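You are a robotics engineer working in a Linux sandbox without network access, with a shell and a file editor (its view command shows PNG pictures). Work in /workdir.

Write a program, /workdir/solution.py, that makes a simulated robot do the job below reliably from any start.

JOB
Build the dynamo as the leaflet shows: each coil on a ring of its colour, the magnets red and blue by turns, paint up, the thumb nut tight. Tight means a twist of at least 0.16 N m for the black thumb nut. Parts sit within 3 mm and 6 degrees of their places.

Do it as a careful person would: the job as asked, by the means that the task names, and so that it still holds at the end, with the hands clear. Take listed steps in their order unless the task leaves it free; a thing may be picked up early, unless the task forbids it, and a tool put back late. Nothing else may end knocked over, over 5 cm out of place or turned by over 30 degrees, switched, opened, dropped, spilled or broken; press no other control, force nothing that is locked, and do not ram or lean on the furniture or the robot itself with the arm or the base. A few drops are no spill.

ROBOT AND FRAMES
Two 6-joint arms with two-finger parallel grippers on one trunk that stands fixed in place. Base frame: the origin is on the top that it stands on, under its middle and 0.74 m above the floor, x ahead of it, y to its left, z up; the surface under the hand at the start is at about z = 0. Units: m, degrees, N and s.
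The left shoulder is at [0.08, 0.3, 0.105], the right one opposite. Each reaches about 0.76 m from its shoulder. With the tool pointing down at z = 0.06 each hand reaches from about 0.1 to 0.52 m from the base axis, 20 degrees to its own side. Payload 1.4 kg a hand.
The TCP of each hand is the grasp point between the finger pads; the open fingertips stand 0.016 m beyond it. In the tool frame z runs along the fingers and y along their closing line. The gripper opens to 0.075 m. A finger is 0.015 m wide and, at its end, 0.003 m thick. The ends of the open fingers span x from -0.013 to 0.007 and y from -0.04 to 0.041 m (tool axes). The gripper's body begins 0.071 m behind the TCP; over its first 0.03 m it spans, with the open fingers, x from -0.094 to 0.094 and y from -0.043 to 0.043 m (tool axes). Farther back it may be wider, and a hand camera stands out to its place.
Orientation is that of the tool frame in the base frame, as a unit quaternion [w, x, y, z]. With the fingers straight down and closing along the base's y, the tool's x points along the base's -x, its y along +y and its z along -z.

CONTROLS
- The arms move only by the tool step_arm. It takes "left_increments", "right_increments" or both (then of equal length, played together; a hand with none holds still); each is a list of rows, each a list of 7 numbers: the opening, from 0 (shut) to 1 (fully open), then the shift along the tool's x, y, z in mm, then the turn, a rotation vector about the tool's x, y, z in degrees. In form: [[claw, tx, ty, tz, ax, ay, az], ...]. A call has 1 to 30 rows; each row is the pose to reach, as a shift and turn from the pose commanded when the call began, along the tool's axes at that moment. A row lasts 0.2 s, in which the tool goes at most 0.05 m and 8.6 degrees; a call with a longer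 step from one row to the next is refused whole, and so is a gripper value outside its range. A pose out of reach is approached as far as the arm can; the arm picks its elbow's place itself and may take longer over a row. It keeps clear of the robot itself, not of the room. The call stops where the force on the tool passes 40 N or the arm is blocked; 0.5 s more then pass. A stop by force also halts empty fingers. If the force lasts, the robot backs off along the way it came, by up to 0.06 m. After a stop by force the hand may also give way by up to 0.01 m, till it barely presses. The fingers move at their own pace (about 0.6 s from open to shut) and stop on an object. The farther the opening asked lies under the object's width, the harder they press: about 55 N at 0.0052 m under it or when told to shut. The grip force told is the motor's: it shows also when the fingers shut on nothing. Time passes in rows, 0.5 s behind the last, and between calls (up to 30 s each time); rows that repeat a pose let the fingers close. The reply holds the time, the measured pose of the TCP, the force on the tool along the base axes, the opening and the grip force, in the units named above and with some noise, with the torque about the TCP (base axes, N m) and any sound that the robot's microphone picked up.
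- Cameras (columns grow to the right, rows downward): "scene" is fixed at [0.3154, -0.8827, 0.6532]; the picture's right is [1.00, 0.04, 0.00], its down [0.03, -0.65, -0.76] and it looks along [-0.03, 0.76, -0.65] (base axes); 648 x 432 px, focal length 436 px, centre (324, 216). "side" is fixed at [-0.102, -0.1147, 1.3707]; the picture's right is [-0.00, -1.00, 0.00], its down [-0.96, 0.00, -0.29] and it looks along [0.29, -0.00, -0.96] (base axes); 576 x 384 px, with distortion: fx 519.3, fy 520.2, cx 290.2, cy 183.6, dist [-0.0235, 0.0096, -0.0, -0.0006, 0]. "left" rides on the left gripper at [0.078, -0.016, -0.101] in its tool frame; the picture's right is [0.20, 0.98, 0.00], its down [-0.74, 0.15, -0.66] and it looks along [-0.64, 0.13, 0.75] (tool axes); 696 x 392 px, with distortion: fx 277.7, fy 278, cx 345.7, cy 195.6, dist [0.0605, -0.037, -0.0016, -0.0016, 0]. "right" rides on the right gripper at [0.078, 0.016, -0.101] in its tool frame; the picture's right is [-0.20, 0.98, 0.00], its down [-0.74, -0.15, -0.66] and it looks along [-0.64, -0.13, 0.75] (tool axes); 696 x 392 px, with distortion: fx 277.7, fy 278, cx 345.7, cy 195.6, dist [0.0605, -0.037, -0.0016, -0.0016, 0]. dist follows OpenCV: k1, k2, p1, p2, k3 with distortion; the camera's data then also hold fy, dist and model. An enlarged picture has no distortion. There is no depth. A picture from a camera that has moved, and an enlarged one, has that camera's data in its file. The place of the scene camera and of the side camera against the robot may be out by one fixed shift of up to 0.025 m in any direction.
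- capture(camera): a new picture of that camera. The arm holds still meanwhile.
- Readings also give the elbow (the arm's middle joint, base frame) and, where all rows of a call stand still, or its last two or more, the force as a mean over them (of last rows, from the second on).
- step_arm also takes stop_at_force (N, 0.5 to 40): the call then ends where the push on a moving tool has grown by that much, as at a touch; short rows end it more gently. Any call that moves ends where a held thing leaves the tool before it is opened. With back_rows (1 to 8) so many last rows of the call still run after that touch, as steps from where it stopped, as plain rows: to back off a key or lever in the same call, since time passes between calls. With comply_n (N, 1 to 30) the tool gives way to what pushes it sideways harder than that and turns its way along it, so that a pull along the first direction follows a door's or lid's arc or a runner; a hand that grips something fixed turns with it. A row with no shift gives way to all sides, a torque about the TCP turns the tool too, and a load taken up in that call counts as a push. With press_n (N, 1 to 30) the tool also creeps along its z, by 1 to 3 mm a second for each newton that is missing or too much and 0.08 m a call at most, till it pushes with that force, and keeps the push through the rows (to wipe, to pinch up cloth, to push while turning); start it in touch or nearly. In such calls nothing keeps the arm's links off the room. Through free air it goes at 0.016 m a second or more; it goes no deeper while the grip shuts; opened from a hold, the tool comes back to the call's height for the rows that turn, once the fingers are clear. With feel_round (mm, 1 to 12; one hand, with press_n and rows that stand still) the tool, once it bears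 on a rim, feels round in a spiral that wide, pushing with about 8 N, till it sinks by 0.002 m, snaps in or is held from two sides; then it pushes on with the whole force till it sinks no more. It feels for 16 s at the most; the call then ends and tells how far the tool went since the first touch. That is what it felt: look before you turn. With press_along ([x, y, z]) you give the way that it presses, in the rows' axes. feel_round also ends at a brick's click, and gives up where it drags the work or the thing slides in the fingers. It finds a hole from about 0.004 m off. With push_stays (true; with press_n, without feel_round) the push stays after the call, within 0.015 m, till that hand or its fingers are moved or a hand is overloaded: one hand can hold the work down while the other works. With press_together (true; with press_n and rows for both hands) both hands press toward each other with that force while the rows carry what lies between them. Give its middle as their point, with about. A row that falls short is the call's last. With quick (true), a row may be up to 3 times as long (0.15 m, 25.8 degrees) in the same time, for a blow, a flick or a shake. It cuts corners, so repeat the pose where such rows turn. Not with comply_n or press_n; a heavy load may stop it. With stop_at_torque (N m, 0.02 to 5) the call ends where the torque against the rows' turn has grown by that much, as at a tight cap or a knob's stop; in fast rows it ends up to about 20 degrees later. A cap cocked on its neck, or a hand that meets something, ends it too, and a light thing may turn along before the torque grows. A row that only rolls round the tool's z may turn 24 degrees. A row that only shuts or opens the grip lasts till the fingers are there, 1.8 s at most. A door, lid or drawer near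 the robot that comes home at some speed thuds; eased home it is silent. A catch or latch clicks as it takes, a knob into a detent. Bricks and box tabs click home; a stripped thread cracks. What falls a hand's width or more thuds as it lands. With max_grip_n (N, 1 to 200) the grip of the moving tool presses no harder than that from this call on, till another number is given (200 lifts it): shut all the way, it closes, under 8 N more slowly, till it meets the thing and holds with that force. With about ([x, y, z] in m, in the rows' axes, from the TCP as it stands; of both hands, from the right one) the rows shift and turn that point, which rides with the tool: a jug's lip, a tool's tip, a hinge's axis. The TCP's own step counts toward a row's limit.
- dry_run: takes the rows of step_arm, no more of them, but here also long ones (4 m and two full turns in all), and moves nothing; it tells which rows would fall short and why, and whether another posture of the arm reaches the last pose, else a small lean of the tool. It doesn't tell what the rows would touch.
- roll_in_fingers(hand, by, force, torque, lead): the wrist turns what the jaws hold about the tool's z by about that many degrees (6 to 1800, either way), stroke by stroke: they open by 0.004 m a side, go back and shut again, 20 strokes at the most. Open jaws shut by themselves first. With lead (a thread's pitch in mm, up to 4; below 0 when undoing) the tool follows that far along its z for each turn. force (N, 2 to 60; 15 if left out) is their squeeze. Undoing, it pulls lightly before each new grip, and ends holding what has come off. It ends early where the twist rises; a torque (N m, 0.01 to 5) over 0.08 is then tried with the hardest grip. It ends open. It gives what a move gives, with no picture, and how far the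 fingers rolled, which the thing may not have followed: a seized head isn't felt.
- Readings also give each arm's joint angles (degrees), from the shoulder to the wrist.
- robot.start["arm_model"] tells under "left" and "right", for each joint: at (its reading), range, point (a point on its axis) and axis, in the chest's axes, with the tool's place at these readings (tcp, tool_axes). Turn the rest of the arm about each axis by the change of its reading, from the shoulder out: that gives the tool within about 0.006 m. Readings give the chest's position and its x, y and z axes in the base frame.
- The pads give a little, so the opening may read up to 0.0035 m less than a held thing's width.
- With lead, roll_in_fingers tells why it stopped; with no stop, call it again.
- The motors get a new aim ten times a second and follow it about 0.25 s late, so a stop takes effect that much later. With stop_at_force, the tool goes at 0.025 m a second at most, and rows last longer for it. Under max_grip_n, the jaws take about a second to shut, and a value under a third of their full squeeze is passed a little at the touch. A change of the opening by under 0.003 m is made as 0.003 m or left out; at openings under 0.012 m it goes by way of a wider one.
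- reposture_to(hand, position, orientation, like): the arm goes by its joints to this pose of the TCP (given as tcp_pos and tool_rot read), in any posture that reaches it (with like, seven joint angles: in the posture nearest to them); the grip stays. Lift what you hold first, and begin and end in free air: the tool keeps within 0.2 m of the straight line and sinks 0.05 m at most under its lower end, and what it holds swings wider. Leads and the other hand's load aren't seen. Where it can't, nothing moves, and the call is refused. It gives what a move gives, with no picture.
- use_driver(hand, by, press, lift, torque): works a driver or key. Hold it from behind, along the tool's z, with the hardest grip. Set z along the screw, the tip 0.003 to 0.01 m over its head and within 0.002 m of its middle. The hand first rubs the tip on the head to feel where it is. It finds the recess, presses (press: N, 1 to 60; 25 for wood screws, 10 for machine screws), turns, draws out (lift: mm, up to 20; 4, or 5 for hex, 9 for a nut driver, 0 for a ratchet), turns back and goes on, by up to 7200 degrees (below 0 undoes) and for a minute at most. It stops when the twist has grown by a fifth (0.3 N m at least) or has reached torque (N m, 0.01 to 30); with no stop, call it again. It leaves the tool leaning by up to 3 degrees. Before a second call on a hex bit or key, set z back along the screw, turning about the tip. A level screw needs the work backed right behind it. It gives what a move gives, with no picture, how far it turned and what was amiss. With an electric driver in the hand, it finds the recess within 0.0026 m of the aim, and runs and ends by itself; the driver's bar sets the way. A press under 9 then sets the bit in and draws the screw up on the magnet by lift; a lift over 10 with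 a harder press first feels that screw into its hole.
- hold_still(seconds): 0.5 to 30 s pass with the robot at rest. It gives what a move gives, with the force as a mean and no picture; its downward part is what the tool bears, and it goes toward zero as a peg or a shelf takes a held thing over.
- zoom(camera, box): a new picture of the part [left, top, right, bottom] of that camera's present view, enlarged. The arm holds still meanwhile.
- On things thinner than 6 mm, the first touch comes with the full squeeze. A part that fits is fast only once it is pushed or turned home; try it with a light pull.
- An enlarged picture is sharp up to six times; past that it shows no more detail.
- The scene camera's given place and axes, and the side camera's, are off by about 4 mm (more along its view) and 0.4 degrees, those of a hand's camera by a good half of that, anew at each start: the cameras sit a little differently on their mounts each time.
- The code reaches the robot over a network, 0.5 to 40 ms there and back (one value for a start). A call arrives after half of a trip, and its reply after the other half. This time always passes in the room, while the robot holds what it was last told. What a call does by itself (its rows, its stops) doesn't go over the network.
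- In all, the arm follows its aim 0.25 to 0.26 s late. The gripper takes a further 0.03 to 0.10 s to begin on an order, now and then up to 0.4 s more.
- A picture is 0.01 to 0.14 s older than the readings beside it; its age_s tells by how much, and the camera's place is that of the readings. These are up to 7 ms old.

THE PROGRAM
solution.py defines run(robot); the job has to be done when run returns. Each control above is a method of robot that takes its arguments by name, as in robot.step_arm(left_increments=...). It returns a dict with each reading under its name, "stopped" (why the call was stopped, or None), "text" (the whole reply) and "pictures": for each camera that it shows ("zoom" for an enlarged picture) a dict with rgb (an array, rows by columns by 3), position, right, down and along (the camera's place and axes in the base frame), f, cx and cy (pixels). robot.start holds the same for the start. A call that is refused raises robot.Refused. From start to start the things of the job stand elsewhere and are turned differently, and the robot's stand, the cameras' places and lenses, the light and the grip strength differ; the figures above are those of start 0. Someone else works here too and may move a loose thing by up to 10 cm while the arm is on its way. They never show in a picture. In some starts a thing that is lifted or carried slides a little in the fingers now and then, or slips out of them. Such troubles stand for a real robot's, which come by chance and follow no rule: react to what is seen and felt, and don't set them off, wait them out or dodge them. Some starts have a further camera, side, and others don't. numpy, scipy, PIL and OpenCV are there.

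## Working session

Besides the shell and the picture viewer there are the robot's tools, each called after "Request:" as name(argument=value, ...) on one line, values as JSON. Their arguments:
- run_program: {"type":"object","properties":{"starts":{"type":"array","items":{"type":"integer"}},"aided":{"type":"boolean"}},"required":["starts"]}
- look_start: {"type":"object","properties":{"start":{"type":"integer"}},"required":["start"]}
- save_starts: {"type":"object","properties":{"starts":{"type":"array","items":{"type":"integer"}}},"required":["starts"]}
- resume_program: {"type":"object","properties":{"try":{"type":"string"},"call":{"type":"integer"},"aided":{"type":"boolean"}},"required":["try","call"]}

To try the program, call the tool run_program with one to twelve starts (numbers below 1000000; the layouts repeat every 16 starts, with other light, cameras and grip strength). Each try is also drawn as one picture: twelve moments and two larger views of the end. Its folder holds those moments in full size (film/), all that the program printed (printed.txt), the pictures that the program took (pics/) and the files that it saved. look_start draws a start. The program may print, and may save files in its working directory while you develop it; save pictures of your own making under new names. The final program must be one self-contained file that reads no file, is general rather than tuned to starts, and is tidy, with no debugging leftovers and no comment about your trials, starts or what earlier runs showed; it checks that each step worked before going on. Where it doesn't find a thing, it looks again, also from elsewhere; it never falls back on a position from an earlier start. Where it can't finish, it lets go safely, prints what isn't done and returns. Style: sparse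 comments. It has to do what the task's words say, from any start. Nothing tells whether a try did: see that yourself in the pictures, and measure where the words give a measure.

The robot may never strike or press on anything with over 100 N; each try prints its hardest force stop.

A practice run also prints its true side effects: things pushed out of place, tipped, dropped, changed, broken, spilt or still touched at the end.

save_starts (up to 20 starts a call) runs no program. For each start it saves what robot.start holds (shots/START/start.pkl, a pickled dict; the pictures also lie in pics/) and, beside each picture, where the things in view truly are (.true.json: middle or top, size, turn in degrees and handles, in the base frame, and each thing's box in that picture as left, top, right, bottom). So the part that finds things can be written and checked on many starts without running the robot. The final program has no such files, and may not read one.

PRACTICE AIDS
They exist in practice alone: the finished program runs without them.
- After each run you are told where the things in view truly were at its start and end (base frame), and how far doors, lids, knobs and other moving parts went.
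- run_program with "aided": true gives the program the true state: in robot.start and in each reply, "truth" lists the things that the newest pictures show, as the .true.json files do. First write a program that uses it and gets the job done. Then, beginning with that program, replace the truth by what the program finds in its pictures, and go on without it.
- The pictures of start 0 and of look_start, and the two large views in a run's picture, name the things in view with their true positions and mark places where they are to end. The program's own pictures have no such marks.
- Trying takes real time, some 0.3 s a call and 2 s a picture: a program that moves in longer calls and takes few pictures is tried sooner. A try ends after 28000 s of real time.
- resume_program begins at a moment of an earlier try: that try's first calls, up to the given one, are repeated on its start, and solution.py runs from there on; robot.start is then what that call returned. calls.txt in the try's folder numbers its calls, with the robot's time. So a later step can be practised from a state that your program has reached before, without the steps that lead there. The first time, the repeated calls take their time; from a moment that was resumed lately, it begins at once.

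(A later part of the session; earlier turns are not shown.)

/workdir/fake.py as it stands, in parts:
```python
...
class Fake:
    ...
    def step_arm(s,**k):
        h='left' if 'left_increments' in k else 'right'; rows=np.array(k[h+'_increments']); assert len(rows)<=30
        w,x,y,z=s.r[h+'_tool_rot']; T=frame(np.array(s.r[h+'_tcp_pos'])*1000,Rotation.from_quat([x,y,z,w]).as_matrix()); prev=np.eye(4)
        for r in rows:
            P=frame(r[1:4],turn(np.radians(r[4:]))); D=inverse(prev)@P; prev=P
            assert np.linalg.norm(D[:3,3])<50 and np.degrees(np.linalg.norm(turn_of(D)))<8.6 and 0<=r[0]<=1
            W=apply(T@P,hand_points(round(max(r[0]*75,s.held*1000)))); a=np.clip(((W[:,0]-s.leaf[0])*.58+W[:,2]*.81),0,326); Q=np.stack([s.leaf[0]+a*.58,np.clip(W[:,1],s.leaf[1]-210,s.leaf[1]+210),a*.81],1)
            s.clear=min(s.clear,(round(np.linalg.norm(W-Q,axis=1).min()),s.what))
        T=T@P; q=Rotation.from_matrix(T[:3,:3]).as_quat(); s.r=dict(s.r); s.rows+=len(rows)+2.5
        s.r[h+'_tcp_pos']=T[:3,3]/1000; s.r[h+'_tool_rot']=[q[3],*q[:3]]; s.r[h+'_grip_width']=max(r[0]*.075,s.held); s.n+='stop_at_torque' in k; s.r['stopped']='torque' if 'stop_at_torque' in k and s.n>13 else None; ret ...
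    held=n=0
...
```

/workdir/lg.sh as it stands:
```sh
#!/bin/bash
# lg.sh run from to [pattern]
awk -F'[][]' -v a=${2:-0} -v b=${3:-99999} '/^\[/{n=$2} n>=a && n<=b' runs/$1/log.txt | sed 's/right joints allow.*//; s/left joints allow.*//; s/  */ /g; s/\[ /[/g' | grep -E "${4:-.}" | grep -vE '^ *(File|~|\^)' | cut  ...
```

```bash
cd /workdir && cat p4_bench.py p5_move.py p6_look.py
```

```text
STOCK = {'yellow': 2, 'green': 2, 'white': 2, 'sleeve': 1, 'bearing': 2, 'rotor': 1, 'red': 2, 'blue': 2, 'nut': 1}
COILS, MAGNETS = ('yellow', 'green', 'white'), ('red', 'blue')
REVERSIBLE = COILS + ('sleeve', 'bearing')
HUES = {'yellow': (0.03, 1.25), 'green': (-1.4, 0.3), 'white': (-0.22, -0.37), 'red': (1.2, -0.27),
        'blue': (-1.0, -1.07), 'orange': (0.6, 0.48)}
SEED_TONES = {'sleeve': 'brass', 'bearing': 'dark', 'nut': 'dark', 'rotor': 'orange'}
MAP_X, MAP_Y = np.arange(340.0, 800, 8), np.arange(-720.0, 720, 8)
LEAFLET_WIDTH, LEAFLET_DEPTH, LEAFLET_SLOPE = 420.0, 190.0, 1.4
ROBOT_ZONE = 205.0


class Part:
    """A thing on the table, or one that rides `on` a hand or on another part."""

    def __init__(self, kind, pose, doubt=0.0):
        self.kind, self.shape, self.doubt = kind, SHAPES[kind], doubt
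        self.local, self.on = pose, None

    @property
    def pose(self):
        return self.local if self.on is None else self.on.pose @ self.local

    @property
    def place(self):
        return self.pose[:3, 3]

    @property
    def middle(self):
        return apply(self.pose, UP * (17 if self.kind == 'rotor' else self.shape.height / 2))

    def put(self, pose, on=None):
        self.local, self.on = pose if on is None else inverse(on.pose) @ pose, on

    def solids(self, seen_from=np.eye(4)):
        """The part as upright cylinders, in the frame `seen_from`."""
        pose = inverse(seen_from) @ self.pose
        result = []
        for x, y, radius, foot, top in [(0, 0, self.shape.radius, 0, self.shape.height), *self.shape.solids]:
            x, y, z = apply(pose, (x, y, 0))
            result.append(Solid(x, y, radius, z + foot, z + top))
        return result

    def outline(self, margin=0.0):
        angles = np.arange(0, 360, 15)
        rings = [polar(self.shape.radius + margin, angles, z) for z in (0, self.shape.height)]
        return apply(self.pose, np.vstack(rings))


def level(pose, z=None):
    """The same place and heading, but upright."""
    place = pose[:3, 3] if z is None else (*pose[:2, 3], z)
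    return frame(place, about_z(bearing_of(pose[:3, 0])))


def patches(view, tone, z, smallest, largest):
    """The middles of the patches of a tone whose radius on the level z lies between the limits."""
    mask = (view.mask(tone) & (view.blind == 0)).astype(np.uint8)
    middles = []
    for contour in cv2.findContours(mask, cv2.RETR_LIST, cv2.CHAIN_APPROX_NONE)[0]:
        if len(contour) > 12 and cv2.contourArea(contour, True) < 0:
            hull = view.on_level(cv2.convexHull(contour)[:, 0], z)
            (x, y), radius = cv2.minEnclosingCircle(hull[:, :2].astype(np.float32))
            if smallest < radius < largest and apart((x, y), view.eye) < 2.0 * (view.eye[2] - z):
                middles.append(np.array([x, y, z]))
    return middles


def spot_stator(view):
    """Finds the stator from pairs of opposite rings, even with a camera that is degrees out."""
    shape = SHAPES['stator']
    rings = [ring for colour in COILS for ring in patches(view, colour, PLATE_TOP, 13, 30)]
    guesses = []
    for a, b in combinations(rings, 2):
        scale = apart(a, b) / 108
        if 0.8 < scale < 1.25:
            middle = view.eye + ((a + b) / 2 - view.eye) / scale - PLATE_TOP * UP
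            guesses.append(best_shift(view, shape.probes[:2], frame(middle, about_z(bearing_of(a - b))), 3, 1.5))
    guesses = sorted(guesses, key=lambda guess: -guess[1])[:3]
    fits = [fit(view, shape, pose, (6, 4, 2.5, 1.5, 0.6, 0.5), (10, 5)) for pose, score in guesses if score > 0.2]
    fits = [found for found in fits if found.quality > 0.75 and found.count > 80]
    return max(fits, key=lambda found: found.quality) if fits else None


def spot_parts(view, kind):
    """All parts of a kind that the view shows standing on the table."""
    shape = SHAPES[kind]
    top = shape.height
    found = []
    for middle in patches(view, SEED_TONES.get(kind, kind), top, 0.55 * shape.radius, 1.3 * shape.radius + 12):
        pose, score = best_shift(view, shape.probes, frame(middle - top * UP), 13.5, 1.5)
        if score < 0.3:
            continue
        fitted = find(view, kind, pose, 4, (4, 2) if kind == 'rotor' else (3, 0.5))
        place = view.on_level(view.project(fitted.pose[:3, 3] + top * UP), top) - top * UP
        scale = view.scale_at(place)
        if fitted.quality > (0.55 if scale < 2 else 0.72) and fitted.count > 12:
            part = Part(kind, frame(place, level(fitted.pose)[:3, :3]), 1 / (scale * score * fitted.quality))
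            if part.doubt < 1.7 and view.lookup(view.project(part.outline()))[2].mean() > 0.7 and on_wood(view, part):
                found.append(part)
    return found


def looks_like(view, kind, pose):
    """Whether a coil or a magnet at this pose shows its colour on top, however dim the light is there."""
    if kind not in COILS + MAGNETS:
        return True
    top = polar(11, np.arange(0, 360, 15), SHAPES[kind].height)
    rows, cols, shown = view.lookup(view.project(apply(pose, top)))
    a, b, _ = np.median(view.tones[rows, cols][shown], 0) - view.wood if shown.any() else (0, 0, 0)
    return min(HUES, key=lambda name: apart(HUES[name], (a, b))) == kind


def on_wood(view, part, share=0.5):
    """Whether bare table shows round the part, as it does not round a printed one."""
    ring = polar(part.shape.radius + 9, np.arange(0, 360, 10)) + part.place
    rows, cols, shown = view.lookup(view.project(ring[~hidden(ring, view.eye, part.solids(), 2)]))
    return shown.sum() > 5 and view.mask('wood')[rows, cols][shown].mean() > share


class Calibration:
    """A Kalman filter over the joint offsets of both arms and the stator's x, y and heading."""

    def __init__(self, arms):
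        self.arms = arms
        self.stator = None
        self.spread = np.diag(np.append(np.radians([1.5, 1.5, 1.5, 3, 3, 3] * 2), [500, 500, 2]) ** 2)

    def stator_pose(self):
        return frame((*self.stator[:2], 0), about_z(np.degrees(self.stator[2])))

    def release_stator(self, mm, degrees):
        self.spread[12:, 12:] += np.diag([mm, mm, np.radians(degrees)]) ** 2

    def update(self, arm, view, pose, noise):
        """Takes in a sighting of the stator's foot, or of what says as much; gives its new pose.

        `noise` is for x, y, z, the two tilts and the heading; infinite where the sighting tells nothing.
        """
        own = slice(6 * self.arms.index(arm), 6 * self.arms.index(arm) + 6)
        self.spread[own, own] += np.eye(6) * np.radians(0.06) ** 2
        if self.stator is None:
            self.stator = np.array([*pose[:2, 3], np.radians(wrap(bearing_of(pose[:3, 0]), 60))])
        used = np.isfinite(noise)
        before = state = np.concatenate([each.offsets for each in self.arms] + [self.stator])
        for _ in range(3):
            points, axes, _ = arm.posture(view.pose @ inverse(arm.mount))
            tilt = turn_of(between(UP, pose[:3, 2]))
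            heading = wrap(bearing_of(pose[:3, 0]) - np.degrees(self.stator[2]), 60)
            miss = np.array([*(pose[:2, 3] - self.stator[:2]), pose[2, 3], *tilt[:2], np.radians(heading)])[used]
            slope = np.zeros((6, 15))
            slope[:, own] = np.hstack([np.cross(axes, pose[:3, 3] - points), axes]).T
            slope[[0, 1, 5], [12, 13, 14]] = -1
            slope = slope[used]
            gain = self.spread @ slope.T @ np.linalg.inv(slope @ self.spread @ slope.T + np.diag(np.array(noise)[used]) ** 2)
            state = before - gain @ (miss - slope @ (state - before))
            self.arms[0].offsets, self.arms[1].offsets, self.stator = state[:6], state[6:12], state[12:]
            pose = arm.aim(view) @ pose
        self.spread -= gain @ slope @ self.spread
        return pose


class Bench:
    """What is known to stand on the table, and how much room it leaves."""

    def __init__(self, arms):
        self.arms = arms
        self.parts = []
        self.stator = None
        self.last_seen = {}
        self.suspect = None
        self.front = np.full(len(MAP_Y), 2000.0)

    def loose(self, *kinds):
        return [part for part in self.parts if part.on is None and part.kind in (kinds or STOCK)]

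    def add(self, kind, pose, on):
        self.parts.append(Part(kind, pose))
        self.parts[-1].put(pose, on)
        return self.parts[-1]

    def lose(self, part):
        self.last_seen[part.kind] = part.middle
        self.parts.remove(part)

    def missing(self):
        return [kind for kind, count in STOCK.items() if sum(part.kind == kind for part in self.parts) < count]

    def take_in(self, views):
        """Adds the loose parts that the views show, and moves those that are seen elsewhere."""
        seen = [part for view in views for kind in STOCK for part in spot_parts(view, kind)
                if self.in_work_area(part.place, part.shape.radius)]
        if self.suspect is not None:
            # It seemed upright from afar but not from close by, so it may be leaning on something.
            seen = [part for part in seen if part.kind != self.suspect.kind or apart(part.place, self.suspect.place) > 12]
        kept = []
        for part in sorted(seen, key=lambda part: part.doubt):
            if all(apart(part.place, other.place) > part.shape.radius + other.shape.radius for other in kept):
                kept.append(part)
        for kind, count in STOCK.items():
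            fresh = [part for part in kept if part.kind == kind]
            stale = self.loose(kind)
            for old in list(stale):
                same = [part for part in fresh if apart(part.place, old.place) < old.shape.radius + 15]
                if same:
                    old.put(same[0].pose)
                    fresh.remove(same[0])
                    stale.remove(old)
            for old in stale:
                if any(self.bare(view, old.place) for view in views):
                    self.lose(old)
            self.parts += fresh[:count - sum(part.kind == kind for part in self.parts)]

    def strangers(self, view, kind):
        """Places on the table where the view shows the kind's tone, but no part is known."""
        shape = SHAPES[kind]
        places = []
        for place in patches(view, SEED_TONES.get(kind, kind), shape.height, 0.4 * shape.radius, 1.3 * shape.radius + 15):
            known = [(part.place, part.shape.radius + 12) for part in self.parts] + [(each, 30) for each in places]
            if (self.in_work_area(place) and all(apart(place, other) > size for other, size in known)
                    and on_wood(view, Part(kind, frame(place * (1, 1, 0))), 0.3)):
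                places.append(place)
        return sorted(places, key=lambda place: apart(place, view.eye))[:4]

    def spot_fallen(self, views, kind, near):
        """A part of this kind that lies near the place, on the table or on other things."""
        for view in views:
            for part in self.parts:
                if part.kind != 'rotor':
                    view.cover(part.outline(4))
        bodies = np.array([part.solids()[0] for part in self.parts + [self.stator]])
        pose, score = locate_fallen(views, kind, near * (1, 1, 0), bodies)
        part = Part(kind, pose)
        if score > SKINS[kind].least and (self.in_work_area(part.middle) or apart(part.middle, self.stator.place) < 95):
            return part
        return None

    def in_work_area(self, place, radius=8.0):
        taken = [(self.stator.place, 82 + radius), ((0, 0), 55)] + [(arm.base, 70) for arm in self.arms]
        return (place[0] > -30 and -680 < place[1] < 640 and all(apart(place, other) > size for other, size in taken)
                and min(self.behind_front(place + (0, y, 0), 0) for y in (-25, 0, 25)) < 10)

    @staticmethod
    def bare(view, place):
        rows, cols, shown = view.lookup(view.project(polar(9, np.arange(0, 360, 30), 5) + place))
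        return shown.all() and view.mask('wood')[rows, cols].all() and view.mask('-brass')[rows, cols].all()

    def map_leaflet(self, views):
        """Finds for each y how far ahead the table is free: up to a leaflet, or to the wall behind it."""
        cells = np.stack([*np.meshgrid(MAP_X, MAP_Y), np.zeros((len(MAP_Y), len(MAP_X)))], -1)
        free, paper = np.zeros((2, *cells.shape[:2]), np.uint8)
        for view in views:
            rows, cols, shown = view.lookup(view.project(cells))
            shown &= np.linalg.norm(cells - view.eye, axis=-1) < 2.2 * view.eye[2]
            free |= cv2.morphologyEx((shown & view.mask('wood')[rows, cols]).astype(np.uint8), cv2.MORPH_OPEN,
                                     np.ones((3, 3)))
            paper |= shown & view.mask('paper')[rows, cols]
        paper[np.linalg.norm(cells - self.stator.place, axis=-1) < 90] = 0
        paper = cv2.morphologyEx(paper & (1 - free), cv2.MORPH_CLOSE, np.ones((3, 3)))
        sheets = cv2.morphologyEx(paper, cv2.MORPH_OPEN, np.ones((11, 2)))
        self.front = np.where(sheets.any(1), MAP_X[sheets.argmax(1)] - 4, 2000.0)
        # Print and shadows hide some of the leaflet, so its whole width is laid where it fits best.
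        fits = cv2.boxFilter(paper - 2.0 * free, -1, (12, round(LEAFLET_WIDTH / 8)), anchor=(0, -1),
                             borderType=cv2.BORDER_CONSTANT)
        best = fits.max(0)
        peaks = np.flatnonzero((best > max(0.5 * best.max(), 0.2)) & (best >= np.append(best[1:], 0) - 0.01))
        if len(peaks):
            edge, middles = MAP_X[peaks[0]] - 4, MAP_Y[fits[:, peaks[0]] > best[peaks[0]] - 0.03]
            beside = abs(MAP_Y - np.clip(MAP_Y, middles[0], middles[-1])) > LEAFLET_WIDTH / 2
            self.front = np.minimum(self.front, edge + LEAFLET_DEPTH * beside)

    def behind_front(self, points, margin):
        front = minimum_filter1d(self.front, 1 + 2 * round(margin / 8))
        return points[..., 0] + margin - np.interp(points[..., 1], MAP_Y, front)

    def posts(self, arm, without=()):
        """The things and the parked arm as upright cylinders: x, y, radius, foot, top."""
        posts = []
        for other in self.arms:
            if other is not arm:
                wrist = apply(other.home, (-43, 0, -100))
                posts += [(*(other.base + (wrist - other.base) * share)[:2], 55, 0, 500) for share in (0, 0.3, 0.6)]
                posts += [(*apply(other.home, (x, 0, -80))[:2], 65, 0, 500) for x in (-50, 0, 50)]
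        for part in self.parts + [self.stator] * (self.stator is not None):
            if part not in without and not isinstance(part.on, Arm):
                posts += part.solids()
        return np.array(posts, float)

    def headroom(self, points, margin, posts, floor=0.0):
        """How far the points could sink before they come within `margin` of something below."""
        near = np.hypot(points[:, :1] - posts[:, 0], points[:, 1:2] - posts[:, 1]) < posts[:, 2] + margin
        behind = self.behind_front(points, 2 * margin + 8)
        ground = np.maximum((near * posts[:, 4]).max(1), np.clip(behind * LEAFLET_SLOPE, floor, 290))
< truncated lines 293-404 >
            heights = stances[:, 2] + np.maximum(11 + min(self.caution, 24) - rooms, 0)
            options.append((heights.max() + 15 * len(options), stances, heights))
            if heights.max() < max(first[2], last[2], 125) + 1:
                break
        _, stances, heights = min(options, key=lambda option: option[0])
        way = np.append(0, np.cumsum(np.linalg.norm(np.diff(stances[:, [0, 1, 3]] * (6, 1, 1), axis=0), axis=1)))
        stances[:, 2] = (np.minimum(heights, 190) - 0.7 * abs(way[:, None] - way)).max(1)
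        arm.follow([arm.within_reach(arm.pose_at(stance)) for stance in stances] + [goal])
        arm.check_hold()
        miss = arm.tool[:3, 3] - goal[:3, 3]
        if arm.stopped or np.linalg.norm(miss) > 20:
            if not arm.stopped:
                arm.follow([frame(miss) @ arm.tool], 20.0)
            self.caution += 8
            raise Trouble(f'the {arm.name} arm did not get through')

    def grasp_cost(self, arm, pose, part, rise, posts):
        """How tight it is for the joints and among the other things; infinite if it cannot be done."""
        spare = min(arm.spare(pose), arm.spare(raised(pose, rise)))
        if spare > 2.5:
            points = apply(raised(pose, 5), hand_points(HOLDS[part.kind].width + 12))
            for margin, cost in ((14, 0), (9, 1.5), (5, 4), (2, 10)):
                if self.bench.headroom(points, margin, posts) > 0:
                    return cost + max(7 - spare, 0) / 2
        return np.inf

    def best_grasp(self, arm, foot, part, lean, rise=20.0, near_roll=0.0, rolls=ROLLS):
        """The best way round for the hand to hold the part upright at `foot`, as cost and pose."""
        posts = self.bench.posts(arm, [part])
        options = []
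        for roll in rolls:
            pose = pinching(arm, foot + UP * (HOLDS[part.kind].bite + tip_depth(lean)), roll, lean)
            options.append((self.grasp_cost(arm, pose, part, rise, posts) + (abs(roll) + abs(roll - near_roll)) / 120, pose))
        for cost, pose in sorted(options, key=lambda option: option[0]):
            if cost < np.inf and self.clear_of_robot(arm, pose):
                return cost, pose
        return np.inf, None

    def turnovers(self, part):
        """Ways to take a fallen part and tip it by leaning the hand: cost, arm, grasp and last lean."""
        axis, middle = part.pose[:3, 2], part.middle
        options = []
        for arm in self.arms:
            posts = self.bench.posts(arm, [part])
            heading = bearing_of(middle - arm.base)
            rolls = [wrap(bearing_of(axis) + side - heading) for side in (0, 180, -12, 168, 12, 192)]
            for roll in ROLLS if abs(axis[2]) > 0.95 else rolls:
                pitch = np.degrees(np.arctan2(axis @ polar(1, heading + roll), axis[2]))
                skew = abs(axis @ polar(1, heading + roll + 90))
                for lean in LEANS:
                    grasp = pinching(arm, np.append(middle[:2], max(middle[2], tip_depth(lean) + 1.5)), roll, lean)
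                    cost = self.grasp_cost(arm, grasp, part, 30, posts) + 15 * skew
                    options += [(cost + landing_cost(part, pitch + lean - last) + (abs(lean) + abs(last)) / 15,
                                 arm, grasp, last) for last in LEANS if cost < np.inf]
        return sorted(options, key=lambda option: option[0])

    def clear_of_robot(self, arm, pose):
        """Asks the robot whether its own body is in the way of a pose near it, with some play."""
        over = arm.stance(raised(pose, 45))
        out = self.way_out(arm, over)
        if abs(out - over).max() < 1e-6:
            return True
        other = next(other for other in self.arms if other is not arm)
        back = frame(pose[:3, 3] - self.bench.beyond_robot(pose[:3, 3]))
        back[:3, 3] *= 4 / np.linalg.norm(back[:3, 3])
        poses = [arm.tool, arm.pose_at((arm.stance(arm.tool) + out) / 2)]
        poses += [arm.pose_at(stance) for stance in np.linspace(out, over, 3)] + [pose, back @ pose]
        reply = self.robot.dry_run(**{arm.name + '_increments': arm.rows(poses),
                                      other.name + '_increments': other.rows([other.home] * len(poses))})
        return 'fall short' not in reply['text']
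STATOR_NOISE = (0.5, 0.5, 0.5, 0.003, 0.003, 0.003)
ROTOR_NOISE = (1.0, 1.0, 0.7, 0.025, 0.025, np.inf)
HEIGHT_NOISE = (np.inf, np.inf, 0.8, np.inf, np.inf, np.inf)

# Rounds of looks over the table: how far out the hand is, a shift of its headings, and its roll.
SWEEPS = ((290, -14, -90), (290, 0, 90), (360, -22, -90), (360, -8, 90), (240, 8, 90))


class Looker(Mover):
    """Finds things with the hand cameras, and calibrates the arms on what it sees."""

    def __init__(self, robot):
        self.right, self.left = arms = [Arm(robot, 'right'), Arm(robot, 'left')]
        super().__init__(robot, Bench(arms))
        self.calibration = Calibration(arms)
        self.ring_votes = np.zeros((len(PEGS), len(COILS)))

    @property
    def stator(self):
        return self.bench.stator

    @property
    def builder(self):
        return min(self.arms, key=lambda arm: apart(arm.base, self.stator.place))

    def lookouts(self, arm, radius, shift, roll):
        """Poses from which the arm's camera covers its half of the table. None goes near the left wall."""
        for heading in np.array((-35, -8, 19, 46) if arm is self.right else (-58, -31, -4, 23)) + shift:
            pose = arm.pose_at((heading, radius, 150, roll, 0, 0))
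            if pose[1, 3] < (160 if self.stator is None else max(self.stator.place[1] + 340, 160)):
                yield frame(self.bench.beyond_robot(pose[:3, 3]), pose[:3, :3])

    def survey(self):
        views = []
        for arm in self.arms:
            for sweep in SWEEPS[1:] + SWEEPS[:1]:
                for pose in self.lookouts(arm, *sweep):
                    arm.opening = 14.0 if arm.tips_found else FULL_WIDTH
                    self.travel(arm, pose)
                    arm.find_fingertips()
                    view = arm.look()
                    views.append((arm, view))
                    found = spot_stator(view)
                    if found:
                        self.note_stator(arm, view, found.pose)
                if self.stator is not None:
                    break
            else:
                raise GiveUp('the stator was not found')
            arm.wood = np.median([view.wood for each, view in views if each is arm], 0)
            for roll in (45, -45):
                self.look_over(arm, self.stator.place, roll)
                view = arm.look(self.stator.outline(25))
                found = spot_stator(view)
                if found:
                    self.note_stator(arm, view, found.pose)
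                    self.read_rings(view)
            views.append((arm, arm.look()))
        for arm, view in views:
            arm.aim(view)
        views = [view for _, view in views]
        self.bench.map_leaflet(views)
        self.bench.take_in(views)

    def look_over(self, arm, place, roll=0.0):
        """Takes the hand high, to where its camera has a clear view of the place."""
        heading = bearing_of(place - arm.base)
        spot = place - polar(15, heading + roll)
        spot = arm.base + polar(np.clip(apart(spot, arm.base), 230, 350), bearing_of(spot - arm.base))
        spot = self.bench.beyond_robot(spot)
        if apart(spot, place) > 60:
            roll = roll / 3
        arm.opening = FULL_WIDTH if arm.load is None else 0.0
        self.travel(arm, arm.upright(np.array([*spot[:2], 135]), roll))

    def nearer_arm(self, place):
        return min(self.arms, key=lambda arm: apart(arm.base, place) + 60 * arm.parked)

    def glance(self, arm, kind):
        """Looks round, and closer at what may be a part of this kind; gives the view and those places."""
        view = arm.look()
        places = self.bench.strangers(view, kind)
        rim = polar(SHAPES[kind].radius + 25, np.arange(0, 360, 45))
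        self.bench.take_in([view] + [arm.look(rim + place) for place in places])
        return view, places

    def clues(self, kind):
        """Places where a missing part may be: where it was last, then wherever its colour shows."""
        if kind in self.bench.last_seen:
            yield self.bench.last_seen[kind]
        places = []
        for sweep in SWEEPS:
            done = len(places)
            for arm in sorted(self.arms, key=lambda arm: arm.parked):
                for pose in self.lookouts(arm, *sweep):
                    arm.opening = 14.0
                    self.travel(arm, pose)
                    for place in self.glance(arm, kind)[1]:
                        if all(apart(place, other) > 45 for other in places):
                            places.append(place)
                    if kind not in self.bench.missing():
                        return
            yield from places[done:]
        yield self.stator.place

    def examine(self, kind, near):
        """Looks at a place from three sides, till the part is seen standing; else gives one that has fallen."""
        for _ in range(2):
            arm, views = self.nearer_arm(near), []
            for roll in (0, 60, -60):
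                self.look_over(arm, near, roll)
                views.append(self.glance(arm, kind)[0])
                if kind not in self.bench.missing():
                    return None
            fallen = self.bench.spot_fallen(views, kind, near)
            if fallen is None or apart(fallen.middle, near) < 30:
                break
            near = fallen.middle
        return fallen

    def note_stator(self, arm, view, pose):
        pose = self.calibration.update(arm, view, pose, STATOR_NOISE)
        if self.stator is None:
            self.bench.stator = Part('stator', np.eye(4))
        self.stator.put(self.calibration.stator_pose())
        slip = wrap(bearing_of(self.stator.pose[:3, 0]) - bearing_of(pose[:3, 0]))
        return pose @ frame(axes=about_z(60 * round(slip / 60)))

    def read_rings(self, view):
        self.ring_votes += [[likeness(view, [[Probe(colour, 18.4, PLATE_TOP, ALL, x, y)]], self.stator.pose,
                                      np.zeros((1, 3)))[0] for colour in COILS] for x, y, _ in PEGS]

    def fit_wheel(self, arm, wheel, span, covering):
        held = arm.load
        view = arm.look(np.vstack([wheel.outline(span)] + ([] if held is None else [held.outline()])))
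        if held is not None:
            arm.mask_hand(view, 0.0)
            found = fit(view, held.shape, held.pose, (1, 0.6, 0.5), (1, 1))
            if found.quality < 0.7 or np.linalg.norm((found.pose - held.pose)[:2, 3]) > 0.7:
                self.look_in_hand(arm)
            arm.mask_hand(view)
            view.cover(held.outline(1))
        solids = self.bench.solids_round(wheel, wheel.pose)
        solids += [solid for part in covering for solid in part.solids(wheel.pose)]
        found = fit(view, wheel.shape, wheel.pose, (4, 2.5, 1.5, 0.6, 0.5), (3, 1.5), solids)
        for search, within in ((locate_wheel, span), (locate, 7)):
            if found.quality < 0.88:
                found = better(found, search(view, wheel.shape, wheel.pose, within, (3, 1.5), solids))
        # The rotor has play on the shaft and tips toward its heavier side.
        for axis in polar(np.radians(2.5), np.arange(0, 360, 60)):
            if found.quality < 0.8 and wheel is not self.stator:
                tipped = frame(wheel.place, turn(axis) @ level(wheel.pose)[:3, :3])
                found = better(found, locate(view, wheel.shape, tipped, 4, (3, 1.5), solids))
        return view, found

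    def sight(self, arm, wheel, covering=()):
        """Where the stator or the mounted rotor is, as this hand sees it now. Checks the held part too."""
        for span in (7, 110):
            view, found = self.fit_wheel(arm, wheel, span, covering)
            if found.quality > 0.7 and found.count > 50:
                break
        else:
            raise Trouble(f'the {wheel.kind} is not where it was')
        if np.linalg.norm((found.pose - wheel.pose)[:2, 3]) > 8:
            self.calibration.release_stator(50, 20)
        if wheel is self.stator:
            return self.note_stator(arm, view, found.pose)
        drop = frame(-wheel.local[2, 3] * UP)
        pose = self.calibration.update(arm, view, found.pose @ drop, ROTOR_NOISE) @ inverse(drop)
        self.stator.put(self.calibration.stator_pose())
        wheel.put(frame(wheel.place, pose[:3, :3]), wheel.on)
        return pose

    def seat_pose(self, arm, kind, seat, filled=False):
        """The seat as this hand sees it. The rotor hides its own seat, so that one is reckoned."""
        pose = seat.on.pose @ frame(seat.place)
        if kind == 'rotor':
            return pose
        return self.sight(arm, seat.on, [Part(kind, pose)] * filled) @ frame(seat.place)

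    def close_look(self, arm, part):
        """Finds exactly where a loose part stands."""
        view = arm.look(part.outline(14))
        found = find(view, part.kind, part.pose, 16, (4, 1.0), self.bench.solids_round(part, part.pose))
        if found.quality < 0.72 or not looks_like(view, part.kind, found.pose):
            self.bench.lose(part)
            self.bench.suspect = part
            raise Trouble(f'the {part.kind} is not where it was')
        part.put(level(self.calibration.update(arm, view, found.pose, HEIGHT_NOISE)))

    def look_in_hand(self, arm):
        part = arm.load
        view = arm.look(part.outline(8))
        if part.kind != 'rotor':
            arm.mask_hand(view, 0.0)
        found = Fit(part.pose)
        for tilt in (0, 12, -12, 24, -24):
            guess = arm.tool @ frame(axes=turn([0, np.radians(tilt), 0])) @ part.local
            found = better(found, find(view, part.kind, guess, 8, (2, 3)))
            if found.quality > 0.8:
                break
        if found.quality < 0.65:
            raise Trouble(f'the {part.kind} has shifted in the fingers')
        part.put(found.pose, arm)

    def see_in_seat(self, arm, kind, seat):
        """The pose of a part of this kind relative to the seat, or None if there is none near it."""
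        target = self.seat_pose(arm, kind, seat, True)
        sample = Part(kind, target)
        view = arm.look(sample.outline(8))
        if kind in MAGNETS + ('nut',):
            height = height_over(view, *(('dark', 15.5) if kind == 'nut' else (kind, 12.5)), target)
            return None if height is None else frame(UP * height)
        solids = self.bench.solids_round(sample, target)
        found = Fit(target)
        for height in (0, 6):
            found = better(found, find(view, kind, raised(target, height), 4, (4, 5), solids))
            if found.quality > 0.85:
                break
        if found.quality > 0.65 and looks_like(view, kind, found.pose):
            return inverse(target) @ found.pose
        return None
```

```bash
cd /workdir && for s in 49 52; do echo "=== 017_$s"; n=$(grep -n '>> screw_down' runs/017_start$s/log.txt | head -1 | sed 's/.*\[\([0-9]*\)\].*/\1/'); W=230 ./lg.sh 017_start$s $n $((n+200)) 'stop_at_torque|screw_down|PRINT' | head -34 | sed "s/step [rl] //; s/'stop_at_torque'/sat/; s/w [0-9.]* //" | cut -c1-220; done
```

```text
=== 017_49
[572] >> screw_down right seat(rotor,[0. 0. 28.]) 8.50
[578] 23 [0. -1.39 0.8 -4.6 0.08 -1.41 160.2 ] {sat: 0.08} -> [301.3 -206.7 88.4] F [2. 1.6 0.6] T [-0.07 0.03 0.06] t 736.8 
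[584] 23 [0. 0.19 0.58 -4.89 0.12 -1.11 160.41] {sat: 0.08} -> [301.4 -207.6 86.7] F [-3.4 -0.9 0.5] T [0. 0. -0.04] t 754.2 stopped in row 21 (right hand): the torque grew by the amount asked; the comma
[590] 30 [0. 0.2 0.18 -1.84 -0.11 -0.24 42.34] {sat: 0.45} -> [300.2 -207.6 87. ] F [4.6 1. -0.3] T [-0.06 0.11 0.08] t 766.8 
[596] 23 [0. -0.04 0.64 -4.2 0.36 -1.43 160.27] {sat: 0.08} -> [301.8 -208.1 86.2] F [-0.4 0.6 -0.2] T [-0.03 -0.04 -0.08] t 778.7 stopped in row 13 (right hand): the torque grew by the amount asked; the
[602] 30 [0. -2.31 1.03 -1.76 -0.11 -0.33 42.06] {sat: 0.45} -> [298.1 -207.5 86.2] F [1.1 -1.4 1. ] T [0.22 -0.04 0.05] t 789.4 
[608] 23 [0. -0.24 0.81 -4.82 -0.11 -1.5 160.37] {sat: 0.08} -> [301.9 -207.6 87.4] F [-2.5 0.2 0.1] T [-0.12 0.02 -0.07] t 803.6 stopped in row 19 (right hand): the torque grew by the amount asked; the 
[614] 30 [0. -0.02 0.64 -1.29 0.12 -0.33 42.23] {sat: 0.45} -> [300.5 -208.5 87. ] F [1.3 0.6 -1.9] T [0.04 -0.02 0.05] t 816.0 
[620] 23 [0. -0.47 0.91 -4.48 -0.09 -1.14 160.37] {sat: 0.08} -> [301.8 -207.6 88.4] F [2.7 0.6 -1.9] T [-0.01 0.03 0.05] t 828.9 
[626] 23 [0. -0.98 0.83 -4.17 -0.02 -1.42 160.52] {sat: 0.08} -> [301.5 -206.7 88.4] F [2.7 1.3 0.5] T [-0.1 0.05 0.07] t 843.2 
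[632] 23 [0. -0.8 0.99 -3.66 0.3 -1.23 160.54] {sat: 0.08} -> [300.8 -206.1 88.1] F [3.1 0.1 0. ] T [0.13 -0.04 0.08] t 858.0 
[638] 23 [0. -0.59 0.89 -4.58 -0.05 -1.24 160.12] {sat: 0.08} -> [301.5 -207. 88.2] F [3.1 0.9 2.9] T [-0.07 0.1 0.08] t 872.3 
[644] 23 [0. -0.35 0.5 -4.07 0.03 -1.1 160.27] {sat: 0.08} -> [301.7 -207.9 84.1] F [1.4 2. 2.6] T [-0.06 -0.12 -0.06] t 882.2 stopped in row 5 (right hand): the torque grew by the amount asked; the comm
[650] 29 [0. -0.08 0.47 -1.66 0.19 -0.47 41.52] {sat: 0.45} -> [300.2 -208.6 86.1] F [3.2 1.8 1.1] T [0.06 0.21 0.07] t 894.8 
[656] 23 [0. -0.82 1.07 -4.18 -0.37 -1.14 160.24] {sat: 0.08} -> [301.2 -206.5 88.2] F [4.2 -0.1 0.3] T [-0.07 0. 0.1 ] t 907.9 
[662] 23 [0. 0.05 0.59 -4.04 -0.03 -0.98 160.25] {sat: 0.08} -> [301.7 -208.3 84.6] F [0.7 -0.1 0.9] T [-0.05 -0.05 -0.03] t 920.1 stopped in row 7 (right hand): the torque grew by the amount asked; the 
[668] 30 [0. 0.62 0.58 -1.25 0.24 -0.24 42.01] {sat: 0.45} -> [300.9 -208.7 86.7] F [4. 1. -0.9] T [0.04 0.15 0.05] t 932.5 
[674] 23 [0. 0.49 0.54 -3.66 -0.4 -0.93 160.46] {sat: 0.08} -> [301.6 -207. 87.7] F [1.3 0.8 -0.9] T [0.16 -0.1 0.07] t 947.7 
[680] 23 [0. -0.81 1.04 -3.86 0.15 -1.28 160.04] {sat: 0.08} -> [301.2 -206.1 87.9] F [2.8 0.1 1.2] T [0.05 0.09 0.09] t 961.9 
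[686] 23 [0. -0.21 1.16 -3.8 0.05 -1.45 160.13] {sat: 0.08} -> [301.7 -206.2 84.4] F [1.7 2. 2.2] T [-0.04 -0.04 -0.03] t 971.5 stopped in row 4 (right hand): the torque grew by the amount asked; the com
[692] 29 [0. -0.15 0.21 -1.31 0.22 -0.71 41.43] {sat: 0.45} -> [301.3 -209.1 86. ] F [3.2 2.8 1.5] T [-0.15 -0.03 0.39] t 983.4 
[698] 23 [0. -0.62 1. -3.64 -0.33 -1.17 160.13] {sat: 0.08} -> [300.4 -205.8 87.7] F [2.5 1.9 0.3] T [0.03 -0.02 0.16] t 995.5 
[704] 23 [0. 0.66 1.09 -4.25 -0.12 -1.15 160.16] {sat: 0.08} -> [302. -207.6 84.1] F [2.5 1.1 1.8] T [0. -0.02 -0.18] t 1005.3 stopped in row 3 (right hand): the torque grew by the amount asked; the comm
[710] 29 [0. 0.62 0.28 -1.71 0.22 -0.51 41.77] {sat: 0.45} -> [301.6 -208.7 86.9] F [-0.6 0.7 0.4] T [0.17 -0.02 0.37] t 1017.0 
[716] 23 [0. -0.22 1.08 -3.44 -0.39 -0.58 160.42] {sat: 0.08} -> [300.9 -206.2 87.3] F [3.1 0.7 1.4] T [0. -0.02 0.11] t 1031.5 
[722] 23 [0. -0.48 1.34 -4.84 -0.06 -1.38 160.43] {sat: 0.08} -> [301. -206.3 89.1] F [2.5 -0.8 3.6] T [0.03 -0.04 0.14] t 1045.2 
[728] 23 [0. -0.48 1.12 -3.7 -0.28 -1.1 160.3 ] {sat: 0.08} -> [300.9 -206.4 88.3] F [2.6 0.2 0.3] T [-0.06 -0.01 0.14] t 1060.0 
[734] 23 [0. -0.81 1.32 -4.2 -0.07 -1.43 160.12] {sat: 0.08} -> [301.1 -206.3 88.8] F [2.1 -0.4 1.9] T [0.08 -0.04 0.14] t 1073.7 
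[740] 30 [0. 0.69 0.22 -1.46 -0.17 -0.18 42.43] {sat: 0.45} -> [301.4 -208.7 86.9] F [-0.3 0.7 -1.2] T [-0.09 -0.07 0.44] t 1089.4 
[746] 30 [0. -0.31 0.13 -1.55 -0.18 -0.21 42.1 ] {sat: 0.45} -> [301.8 -208.6 86.8] F [1.1 -0.3 -0.3] T [0.05 -0.03 0.42] t 1101.8 
[752] 30 [0. 0.16 0.41 -1.26 -0.08 -0.18 42.18] {sat: 0.45} -> [301.3 -209.1 86.4] F [0.8 0.4 -0.6] T [0.06 -0.07 0.43] t 1113.6 
[758] 30 [0. -0.2 0.54 -1.32 -0.33 -0.28 42.22] {sat: 0.45} -> [302. -208.5 86.6] F [-1.6 0.8 0.1] T [-0.08 -0.05 0.39] t 1125.3 
[764] 30 [0. -0.05 0.68 -1.71 0.02 -0.4 42.25] {sat: 0.45} -> [302.2 -209. 86.7] F [2.5 1.3 2. ] T [0.01 -0.01 0.41] t 1136.5 
[770] 30 [0. -0.35 1.15 -1.26 0.01 -0.38 42.21] {sat: 0.45} -> [301.8 -208.4 86.6] F [1.6 0.1 1. ] T [0. -0.03 0.43] t 1147.8 
=== 017_52
[535] >> screw_down left seat(rotor,[0. 0. 28.]) 11.00
[541] 23 [0. -3.53 -2.91 0.74 -1.12 0.4 160.12] {sat: 0.08} -> [305.1 95.9 87. ] F [2.4 -1.3 0.8] T [-0.04 -0.09 -0.1 ] t 682.2 stopped in row 5 (left hand): the torque grew by the amount asked; the comm
[547] 29 [0. -1.32 0.27 0.42 -0.08 0.02 41.97] {sat: 0.45} -> [308. 96.9 87. ] F [4.3 -2.4 3.5] T [-0.04 0.4 0.08] t 693.5 
[553] 23 [0. -3.83 -3.11 1.31 -0.76 0.22 160.33] {sat: 0.08} -> [309.5 95.1 85.5] F [2.4 -2.7 3.5] T [-0.03 -0.02 0.1 ] t 708.1 
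[559] 23 [0. -4.1 -2.58 0.39 -0.89 0.12 159.96] {sat: 0.08} -> [309.7 95.1 85.1] F [2.9 -3.4 1.1] T [0.08 0.11 0.06] t 722.7 
[565] 23 [0. -3.5 -3.04 0.85 -0.81 -0.08 160.46] {sat: 0.08} -> [304.4 95.1 86.5] F [2.8 -0.8 3.8] T [-0.08 -0.03 -0.04] t 733.0 stopped in row 3 (left hand): the torque grew by the amount asked; the com
[571] 30 [0. -1.38 0.73 -0.37 -0.25 -0.13 42.19] {sat: 0.45} -> [307.5 97. 86.6] F [1.5 0.2 -0.7] T [-0.07 0.11 0.09] t 745.2 
[577] 23 [0. -3.25 -2.73 0.37 -0.9 -0.08 159.89] {sat: 0.08} -> [304.5 95.6 85.7] F [1.3 -1.2 1.3] T [-0.01 -0.01 -0.03] t 753.8 stopped in row 3 (left hand): the torque grew by the amount asked; the com
[583] 29 [0. -0.8 1.09 -0.22 -0.17 -0.02 41.86] {sat: 0.45} -> [307.8 96.6 86.6] F [2. -0.2 -0.8] T [-0.15 0.07 0.05] t 767.2 
[589] 23 [0. -3.84 -2.97 0.87 -0.76 0.02 160.08] {sat: 0.08} -> [304.4 95.6 86.5] F [2.4 -1.9 0.9] T [-0.04 0. -0.08] t 775.4 stopped in row 4 (left hand): the torque grew by the amount asked; the comman
[595] 29 [0. -1.21 0.93 -0.27 -0.34 -0.03 41.91] {sat: 0.45} -> [307.6 96.6 86.6] F [3.3 -1.1 2.5] T [-0.1 0.11 0.04] t 787.7 
[601] 23 [0. -3.99 -2.54 0.9 -1.06 -0.09 160.12] {sat: 0.08} -> [304.3 95.4 86.2] F [2.5 -1.8 2.1] T [-0.05 -0.07 -0.05] t 796.6 stopped in row 4 (left hand): the torque grew by the amount asked; the com
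[607] 29 [0. -2.33 0.55 -0.08 -0.13 -0.14 41.8 ] {sat: 0.45} -> [307.5 97.5 86.6] F [6.3 -2.5 2.5] T [-0.14 0.5 0.09] t 808.1 
[613] 23 [0. -4.05 -2.8 1.18 -0.7 0.26 160.23] {sat: 0.08} -> [309.9 95.5 85.5] F [0.6 -1.4 2.4] T [-0.02 -0.16 0.05] t 821.6 
[619] 23 [0. -3.16 -2.88 0.64 -1.01 0.08 160.31] {sat: 0.08} -> [307.6 96.4 87.1] F [2. 0. 0.5] T [-0.06 0.17 -0.07] t 835.0 stopped in row 13 (left hand): the torque grew by the amount asked; the comman
[625] 30 [0. -2.65 1.18 0.41 -0.32 0.06 42.1 ] {sat: 0.45} -> [307.8 98.3 87.6] F [1.2 -1.9 0.1] T [0. -0.23 0.05] t 845.6 
[631] 23 [0. -2.78 -2.62 1.35 -0.8 0.06 160.15] {sat: 0.08} -> [308.8 94.2 85.5] F [2.9 -3.5 2.3] T [0.03 0.04 0.09] t 859.9 
[637] 23 [0. -3.23 -2.35 1.05 -0.52 0.23 160.09] {sat: 0.08} -> [309.2 94.8 85. ] F [2.5 -3.9 4.5] T [0.14 0.14 0.02] t 876.3 
[643] 23 [0. -3.48 -2.7 1.17 -0.82 0.05 160.04] {sat: 0.08} -> [309.3 95. 85.6] F [2.3 -2.1 1.6] T [-0.02 0.07 0.04] t 892.8 
[649] 23 [0. -3.23 -2.77 1.14 -1.09 -0.14 159.98] {sat: 0.08} -> [309.7 95. 85.2] F [0.8 -0.5 -0.7] T [0.03 0.12 0.01] t 910.9 stopped in row 23 (left hand): the torque grew by the amount asked; the comm
[655] 30 [0. -1.07 0.66 -0.27 -0.17 0.09 42.21] {sat: 0.45} -> [308.4 96.9 86.9] F [-0.7 -1.1 -0.7] T [0.07 -0.32 0.06] t 924.6 
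[661] 23 [0. -3.17 -2.63 0.88 -0.7 0.48 160.24] {sat: 0.08} -> [309.5 94.8 85.7] F [2.6 -3.1 2.5] T [0.11 0.01 0.05] t 939.1 
[667] 23 [0. -3.46 -3.02 0.85 -1. 0.34 160.31] {sat: 0.08} -> [305.3 95.9 87.1] F [0.8 0.8 0.8] T [-0.09 0.02 -0.05] t 950.8 stopped in row 7 (left hand): the torque grew by the amount asked; the command
[673] 29 [0. -1.26 1.13 0.74 -0.3 0.13 41.86] {sat: 0.45} -> [307.9 96.8 87.2] F [0.3 1.4 1.2] T [-0.14 -0.01 0.05] t 963.0 
[679] 23 [0. -3.84 -2.53 0.59 -0.8 0.11 160.27] {sat: 0.08} -> [311. 98.2 85.7] F [2.4 -0.6 0.5] T [-0.03 -0.02 0.16] t 977.0 
[685] 23 [0. -3.65 -2.25 0.85 -1.03 0.14 159.94] {sat: 0.08} -> [309.1 94.6 84.6] F [2.8 -2.2 1.6] T [-0.02 0.02 0.2 ] t 993.6 
[691] 23 [0. -3.57 -2.58 0.37 -0.56 0.63 160.36] {sat: 0.08} -> [309.3 95.6 85.4] F [3.3 -2.9 0.9] T [0.07 0.07 0.1 ] t 1009.4 
[697] 23 [0. -3.92 -2.59 0.52 -0.84 0.44 160.12] {sat: 0.08} -> [310. 96.2 85.2] F [3.3 -2.1 1.5] T [0.06 0.14 0.1 ] t 1024.4 
[703] 23 [0. -3.6 -2.48 0.65 -1.11 -0.09 159.97] {sat: 0.08} -> [309.2 94.3 85.2] F [2. -3.1 1.7] T [-0.04 -0.05 0.12] t 1041.5 
[709] 23 [0. -3.91 -2.42 0.42 -0.62 0.03 160.24] {sat: 0.08} -> [310.1 97.5 85.2] F [2.5 -2. 0.8] T [-0.01 -0.04 0.07] t 1055.3 
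[715] 23 [0. -3.45 -2.29 0.68 -0.94 0.23 160.46] {sat: 0.08} -> [310.2 96.8 85.5] F [3.5 -2.6 -0.2] T [0.02 0.04 0.08] t 1069.0 
[721] 23 [0. -3.3 -2.53 0.22 -1.06 0.11 160.23] {sat: 0.08} -> [308. 96.5 87.8] F [3.2 -1.2 3.1] T [-0.08 0.03 -0.08] t 1080.8 stopped in row 9 (left hand): the torque grew by the amount asked; the comma
[727] 29 [0. -1.54 0.78 -0.52 -0.27 -0.03 41.88] {sat: 0.45} -> [305.9 98.5 87.5] F [4.2 -1.4 0.6] T [0.01 0.18 0.61] t 1091.1 
[733] 23 [0. -3.12 -1.99 0.82 -1.02 0.45 160.17] {sat: 0.08} -> [312.1 93.2 84.8] F [3.9 -1.3 1. ] T [0.03 0.07 0.14] t 1104.9 
```

```bash
cd /workdir && for s in 4 38; do echo "=== 015_$s"; n=$(grep -n '>> screw_down' runs/015_start$s/log.txt | head -1 | sed 's/.*\[\([0-9]*\)\].*/\1/'); W=230 ./lg.sh 015_start$s $n $((n+200)) 'stop_at_torque|screw_down|PRINT' | head -24 | sed "s/step [rl] //; s/'stop_at_torque'/sat/; s/w [0-9.]* //" | cut -c1-220; done
```

```text
=== 015_4
[434] >> screw_down left seat(rotor,[0. 0. 28.]) 9.80
[440] 22 [0. -3.11 -2.32 1.63 -0.89 -0. 159.92] {sat: 0.08} -> [309.1 94.8 85.2] F [3.3 -3. 2.9] T [0.08 0.1 0.07] t 514.2 
[446] 22 [0. -4.31 -2.41 -0.16 -1.12 0.44 160.07] {sat: 0.08} -> [309.6 95.6 85.1] F [4.4 -1.6 -0.2] T [0.08 0.14 0.05] t 530.0 
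[452] 22 [0. -3.59 -2.62 0.79 -0.82 0.21 159.97] {sat: 0.08} -> [309.2 95.2 85.7] F [3.3 -2.1 1.2] T [0. 0.08 0.07] t 545.5 
[458] 22 [0. -3.91 -2.5 0.92 -0.84 0.57 160.23] {sat: 0.08} -> [309.2 95.3 85.9] F [3.4 -2.2 0.7] T [-0.09 -0.13 0.06] t 560.9 
[464] 22 [0. -3.77 -2.44 -0.13 -0.91 0.74 160.28] {sat: 0.08} -> [309.2 95.4 85. ] F [3.2 -2.5 0.5] T [-0.08 -0.06 0.1 ] t 577.8 
[470] 22 [0. -3.31 -2.66 0.83 -0.86 0.34 159.92] {sat: 0.08} -> [309.4 95.2 85.7] F [-0.8 0.2 -0.3] T [-0.01 0.01 0.06] t 592.6 
[476] 22 [0. -3.3 -2.15 1.2 -0.93 0.17 159.89] {sat: 0.08} -> [309.4 95.6 84.9] F [-1.3 0.3 -0.2] T [0.02 0. 0.07] t 608.1 
[482] 22 [0. -3.97 -2.73 0.46 -1.12 0.44 160.44] {sat: 0.08} -> [310.2 96.1 85. ] F [2.7 -3.4 4. ] T [0.01 0.03 0.06] t 622.3 
[488] 22 [0. -3.54 -2.55 0.71 -0.86 -0.01 160.17] {sat: 0.08} -> [309.7 95.5 85.7] F [1.5 -1.2 0.3] T [-0.07 -0.2 0.05] t 638.0 
[494] 22 [0. -3.55 -2.53 1.24 -0.77 -0.12 160.02] {sat: 0.08} -> [309.2 95.2 85.2] F [2.2 -2.4 3.3] T [-0.08 -0.07 0.08] t 653.5 
[500] 22 [0. -4.12 -2.3 0.6 -1.12 0.86 160.07] {sat: 0.08} -> [309.7 96.1 85.3] F [2.6 -3.5 2.3] T [-0.04 0.06 0.08] t 669.0 
[506] 22 [0. -4.38 -2.43 1.39 -0.59 0.58 160.11] {sat: 0.08} -> [304.1 95.6 87.5] F [3.1 -1.8 2.1] T [0.05 -0.05 -0.06] t 679.5 stopped in row 4 (left hand): the torque grew by the amount asked; the comm
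[512] 29 [0. -2.83 0.86 -1.22 -0.3 -0.02 42.15] {sat: 0.25} -> [305.4 98. 86.1] F [0.7 -0.3 -1.8] T [-0.03 0.07 -0.05] t 691.8 stopped in row 17 (left hand): the torque grew by the amount asked; the comm
[545] PRINT The dynamo is built.
=== 015_38
[479] >> screw_down right seat(rotor,[0. 0. 28.]) 7.75
[485] 22 [0. 0.66 -0.14 -0.75 0.62 -0.3 160.24] {sat: 0.08} -> [301.8 -8.5 90.5] F [2.4 1.6 4.1] T [-0.11 -0.06 0.07] t 643.8 
[491] 22 [0. -0.23 0.06 -2.49 0.3 -0.41 160.29] {sat: 0.08} -> [301.2 -7.7 89.3] F [3.6 4.3 -0.9] T [-0.13 0.12 0.04] t 659.2 
[497] 22 [0. 0.38 -0.42 -1.54 0.56 -0.41 160.26] {sat: 0.08} -> [301.1 -7.5 89.7] F [1.6 2.8 2.4] T [-0.14 0.06 0.08] t 675.1 
[503] 22 [0. 0.64 -0.28 -0.84 0.3 -0.2 160.35] {sat: 0.08} -> [301. -7.7 90.1] F [2.8 4.2 2.8] T [0.1 0.03 0.09] t 692.0 
[509] 22 [0. -0.17 -0.34 -2.37 0.28 0.3 160.35] {sat: 0.08} -> [301.1 -7.8 89.3] F [4.5 4.6 1.8] T [-0.17 0.02 0.05] t 708.8 
[515] 22 [0. -0.1 0.13 -1.5 0.36 -0.06 160.09] {sat: 0.08} -> [301.2 -7.6 89.7] F [2.2 2.5 2.1] T [0. -0.12 0.05] t 724.9 
[521] 22 [0. -0.42 0.09 -0.68 0.48 -0.25 160.33] {sat: 0.08} -> [300.4 -7.4 89.5] F [3.1 1.6 3.5] T [-0.03 -0.07 0.06] t 741.5 
[527] 22 [0. -0.22 -0.17 -2.41 0.34 -0.24 160.13] {sat: 0.08} -> [300.8 -7.7 89.2] F [3.2 3.5 0.8] T [-0.01 0.03 0.05] t 758.5 
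[533] 22 [0. -0.41 0.08 -2.39 0.62 -0.47 160.17] {sat: 0.08} -> [300.8 -7.4 89.4] F [1.9 2.5 -1. ] T [0.16 0. 0.04] t 773.5 
[539] 22 [0. 0.07 -0.25 -0.54 0.49 -0.28 159.92] {sat: 0.08} -> [301. -7.9 90.4] F [3.2 3.3 3.4] T [-0.15 0.12 0.04] t 789.6 
[545] 22 [0. -0.03 -0.01 -1.62 0.73 -0.01 160.18] {sat: 0.08} -> [301.4 -7.7 89.9] F [3.6 4.1 0.5] T [-0.09 0.02 0.09] t 806.1 
[551] 22 [0. 1.24 -0.11 -2.52 0.46 -0.44 160.68] {sat: 0.08} -> [299.8 -6.8 88.1] F [2.3 4.4 3.7] T [-0.07 0.1 -0.08] t 815.9 stopped in row 3 (right hand): the torque grew by the amount asked; the comma
[557] 28 [0. -0.13 -0.16 -0.72 -0.25 -0.18 41.7 ] {sat: 0.25} -> [300.1 -10.2 87.8] F [-0.6 0.9 0.7] T [-0.06 -0.09 -0.02] t 825.5 stopped in row 9 (right hand): the torque grew by the amount asked; the 
[590] PRINT The dynamo is built.
```

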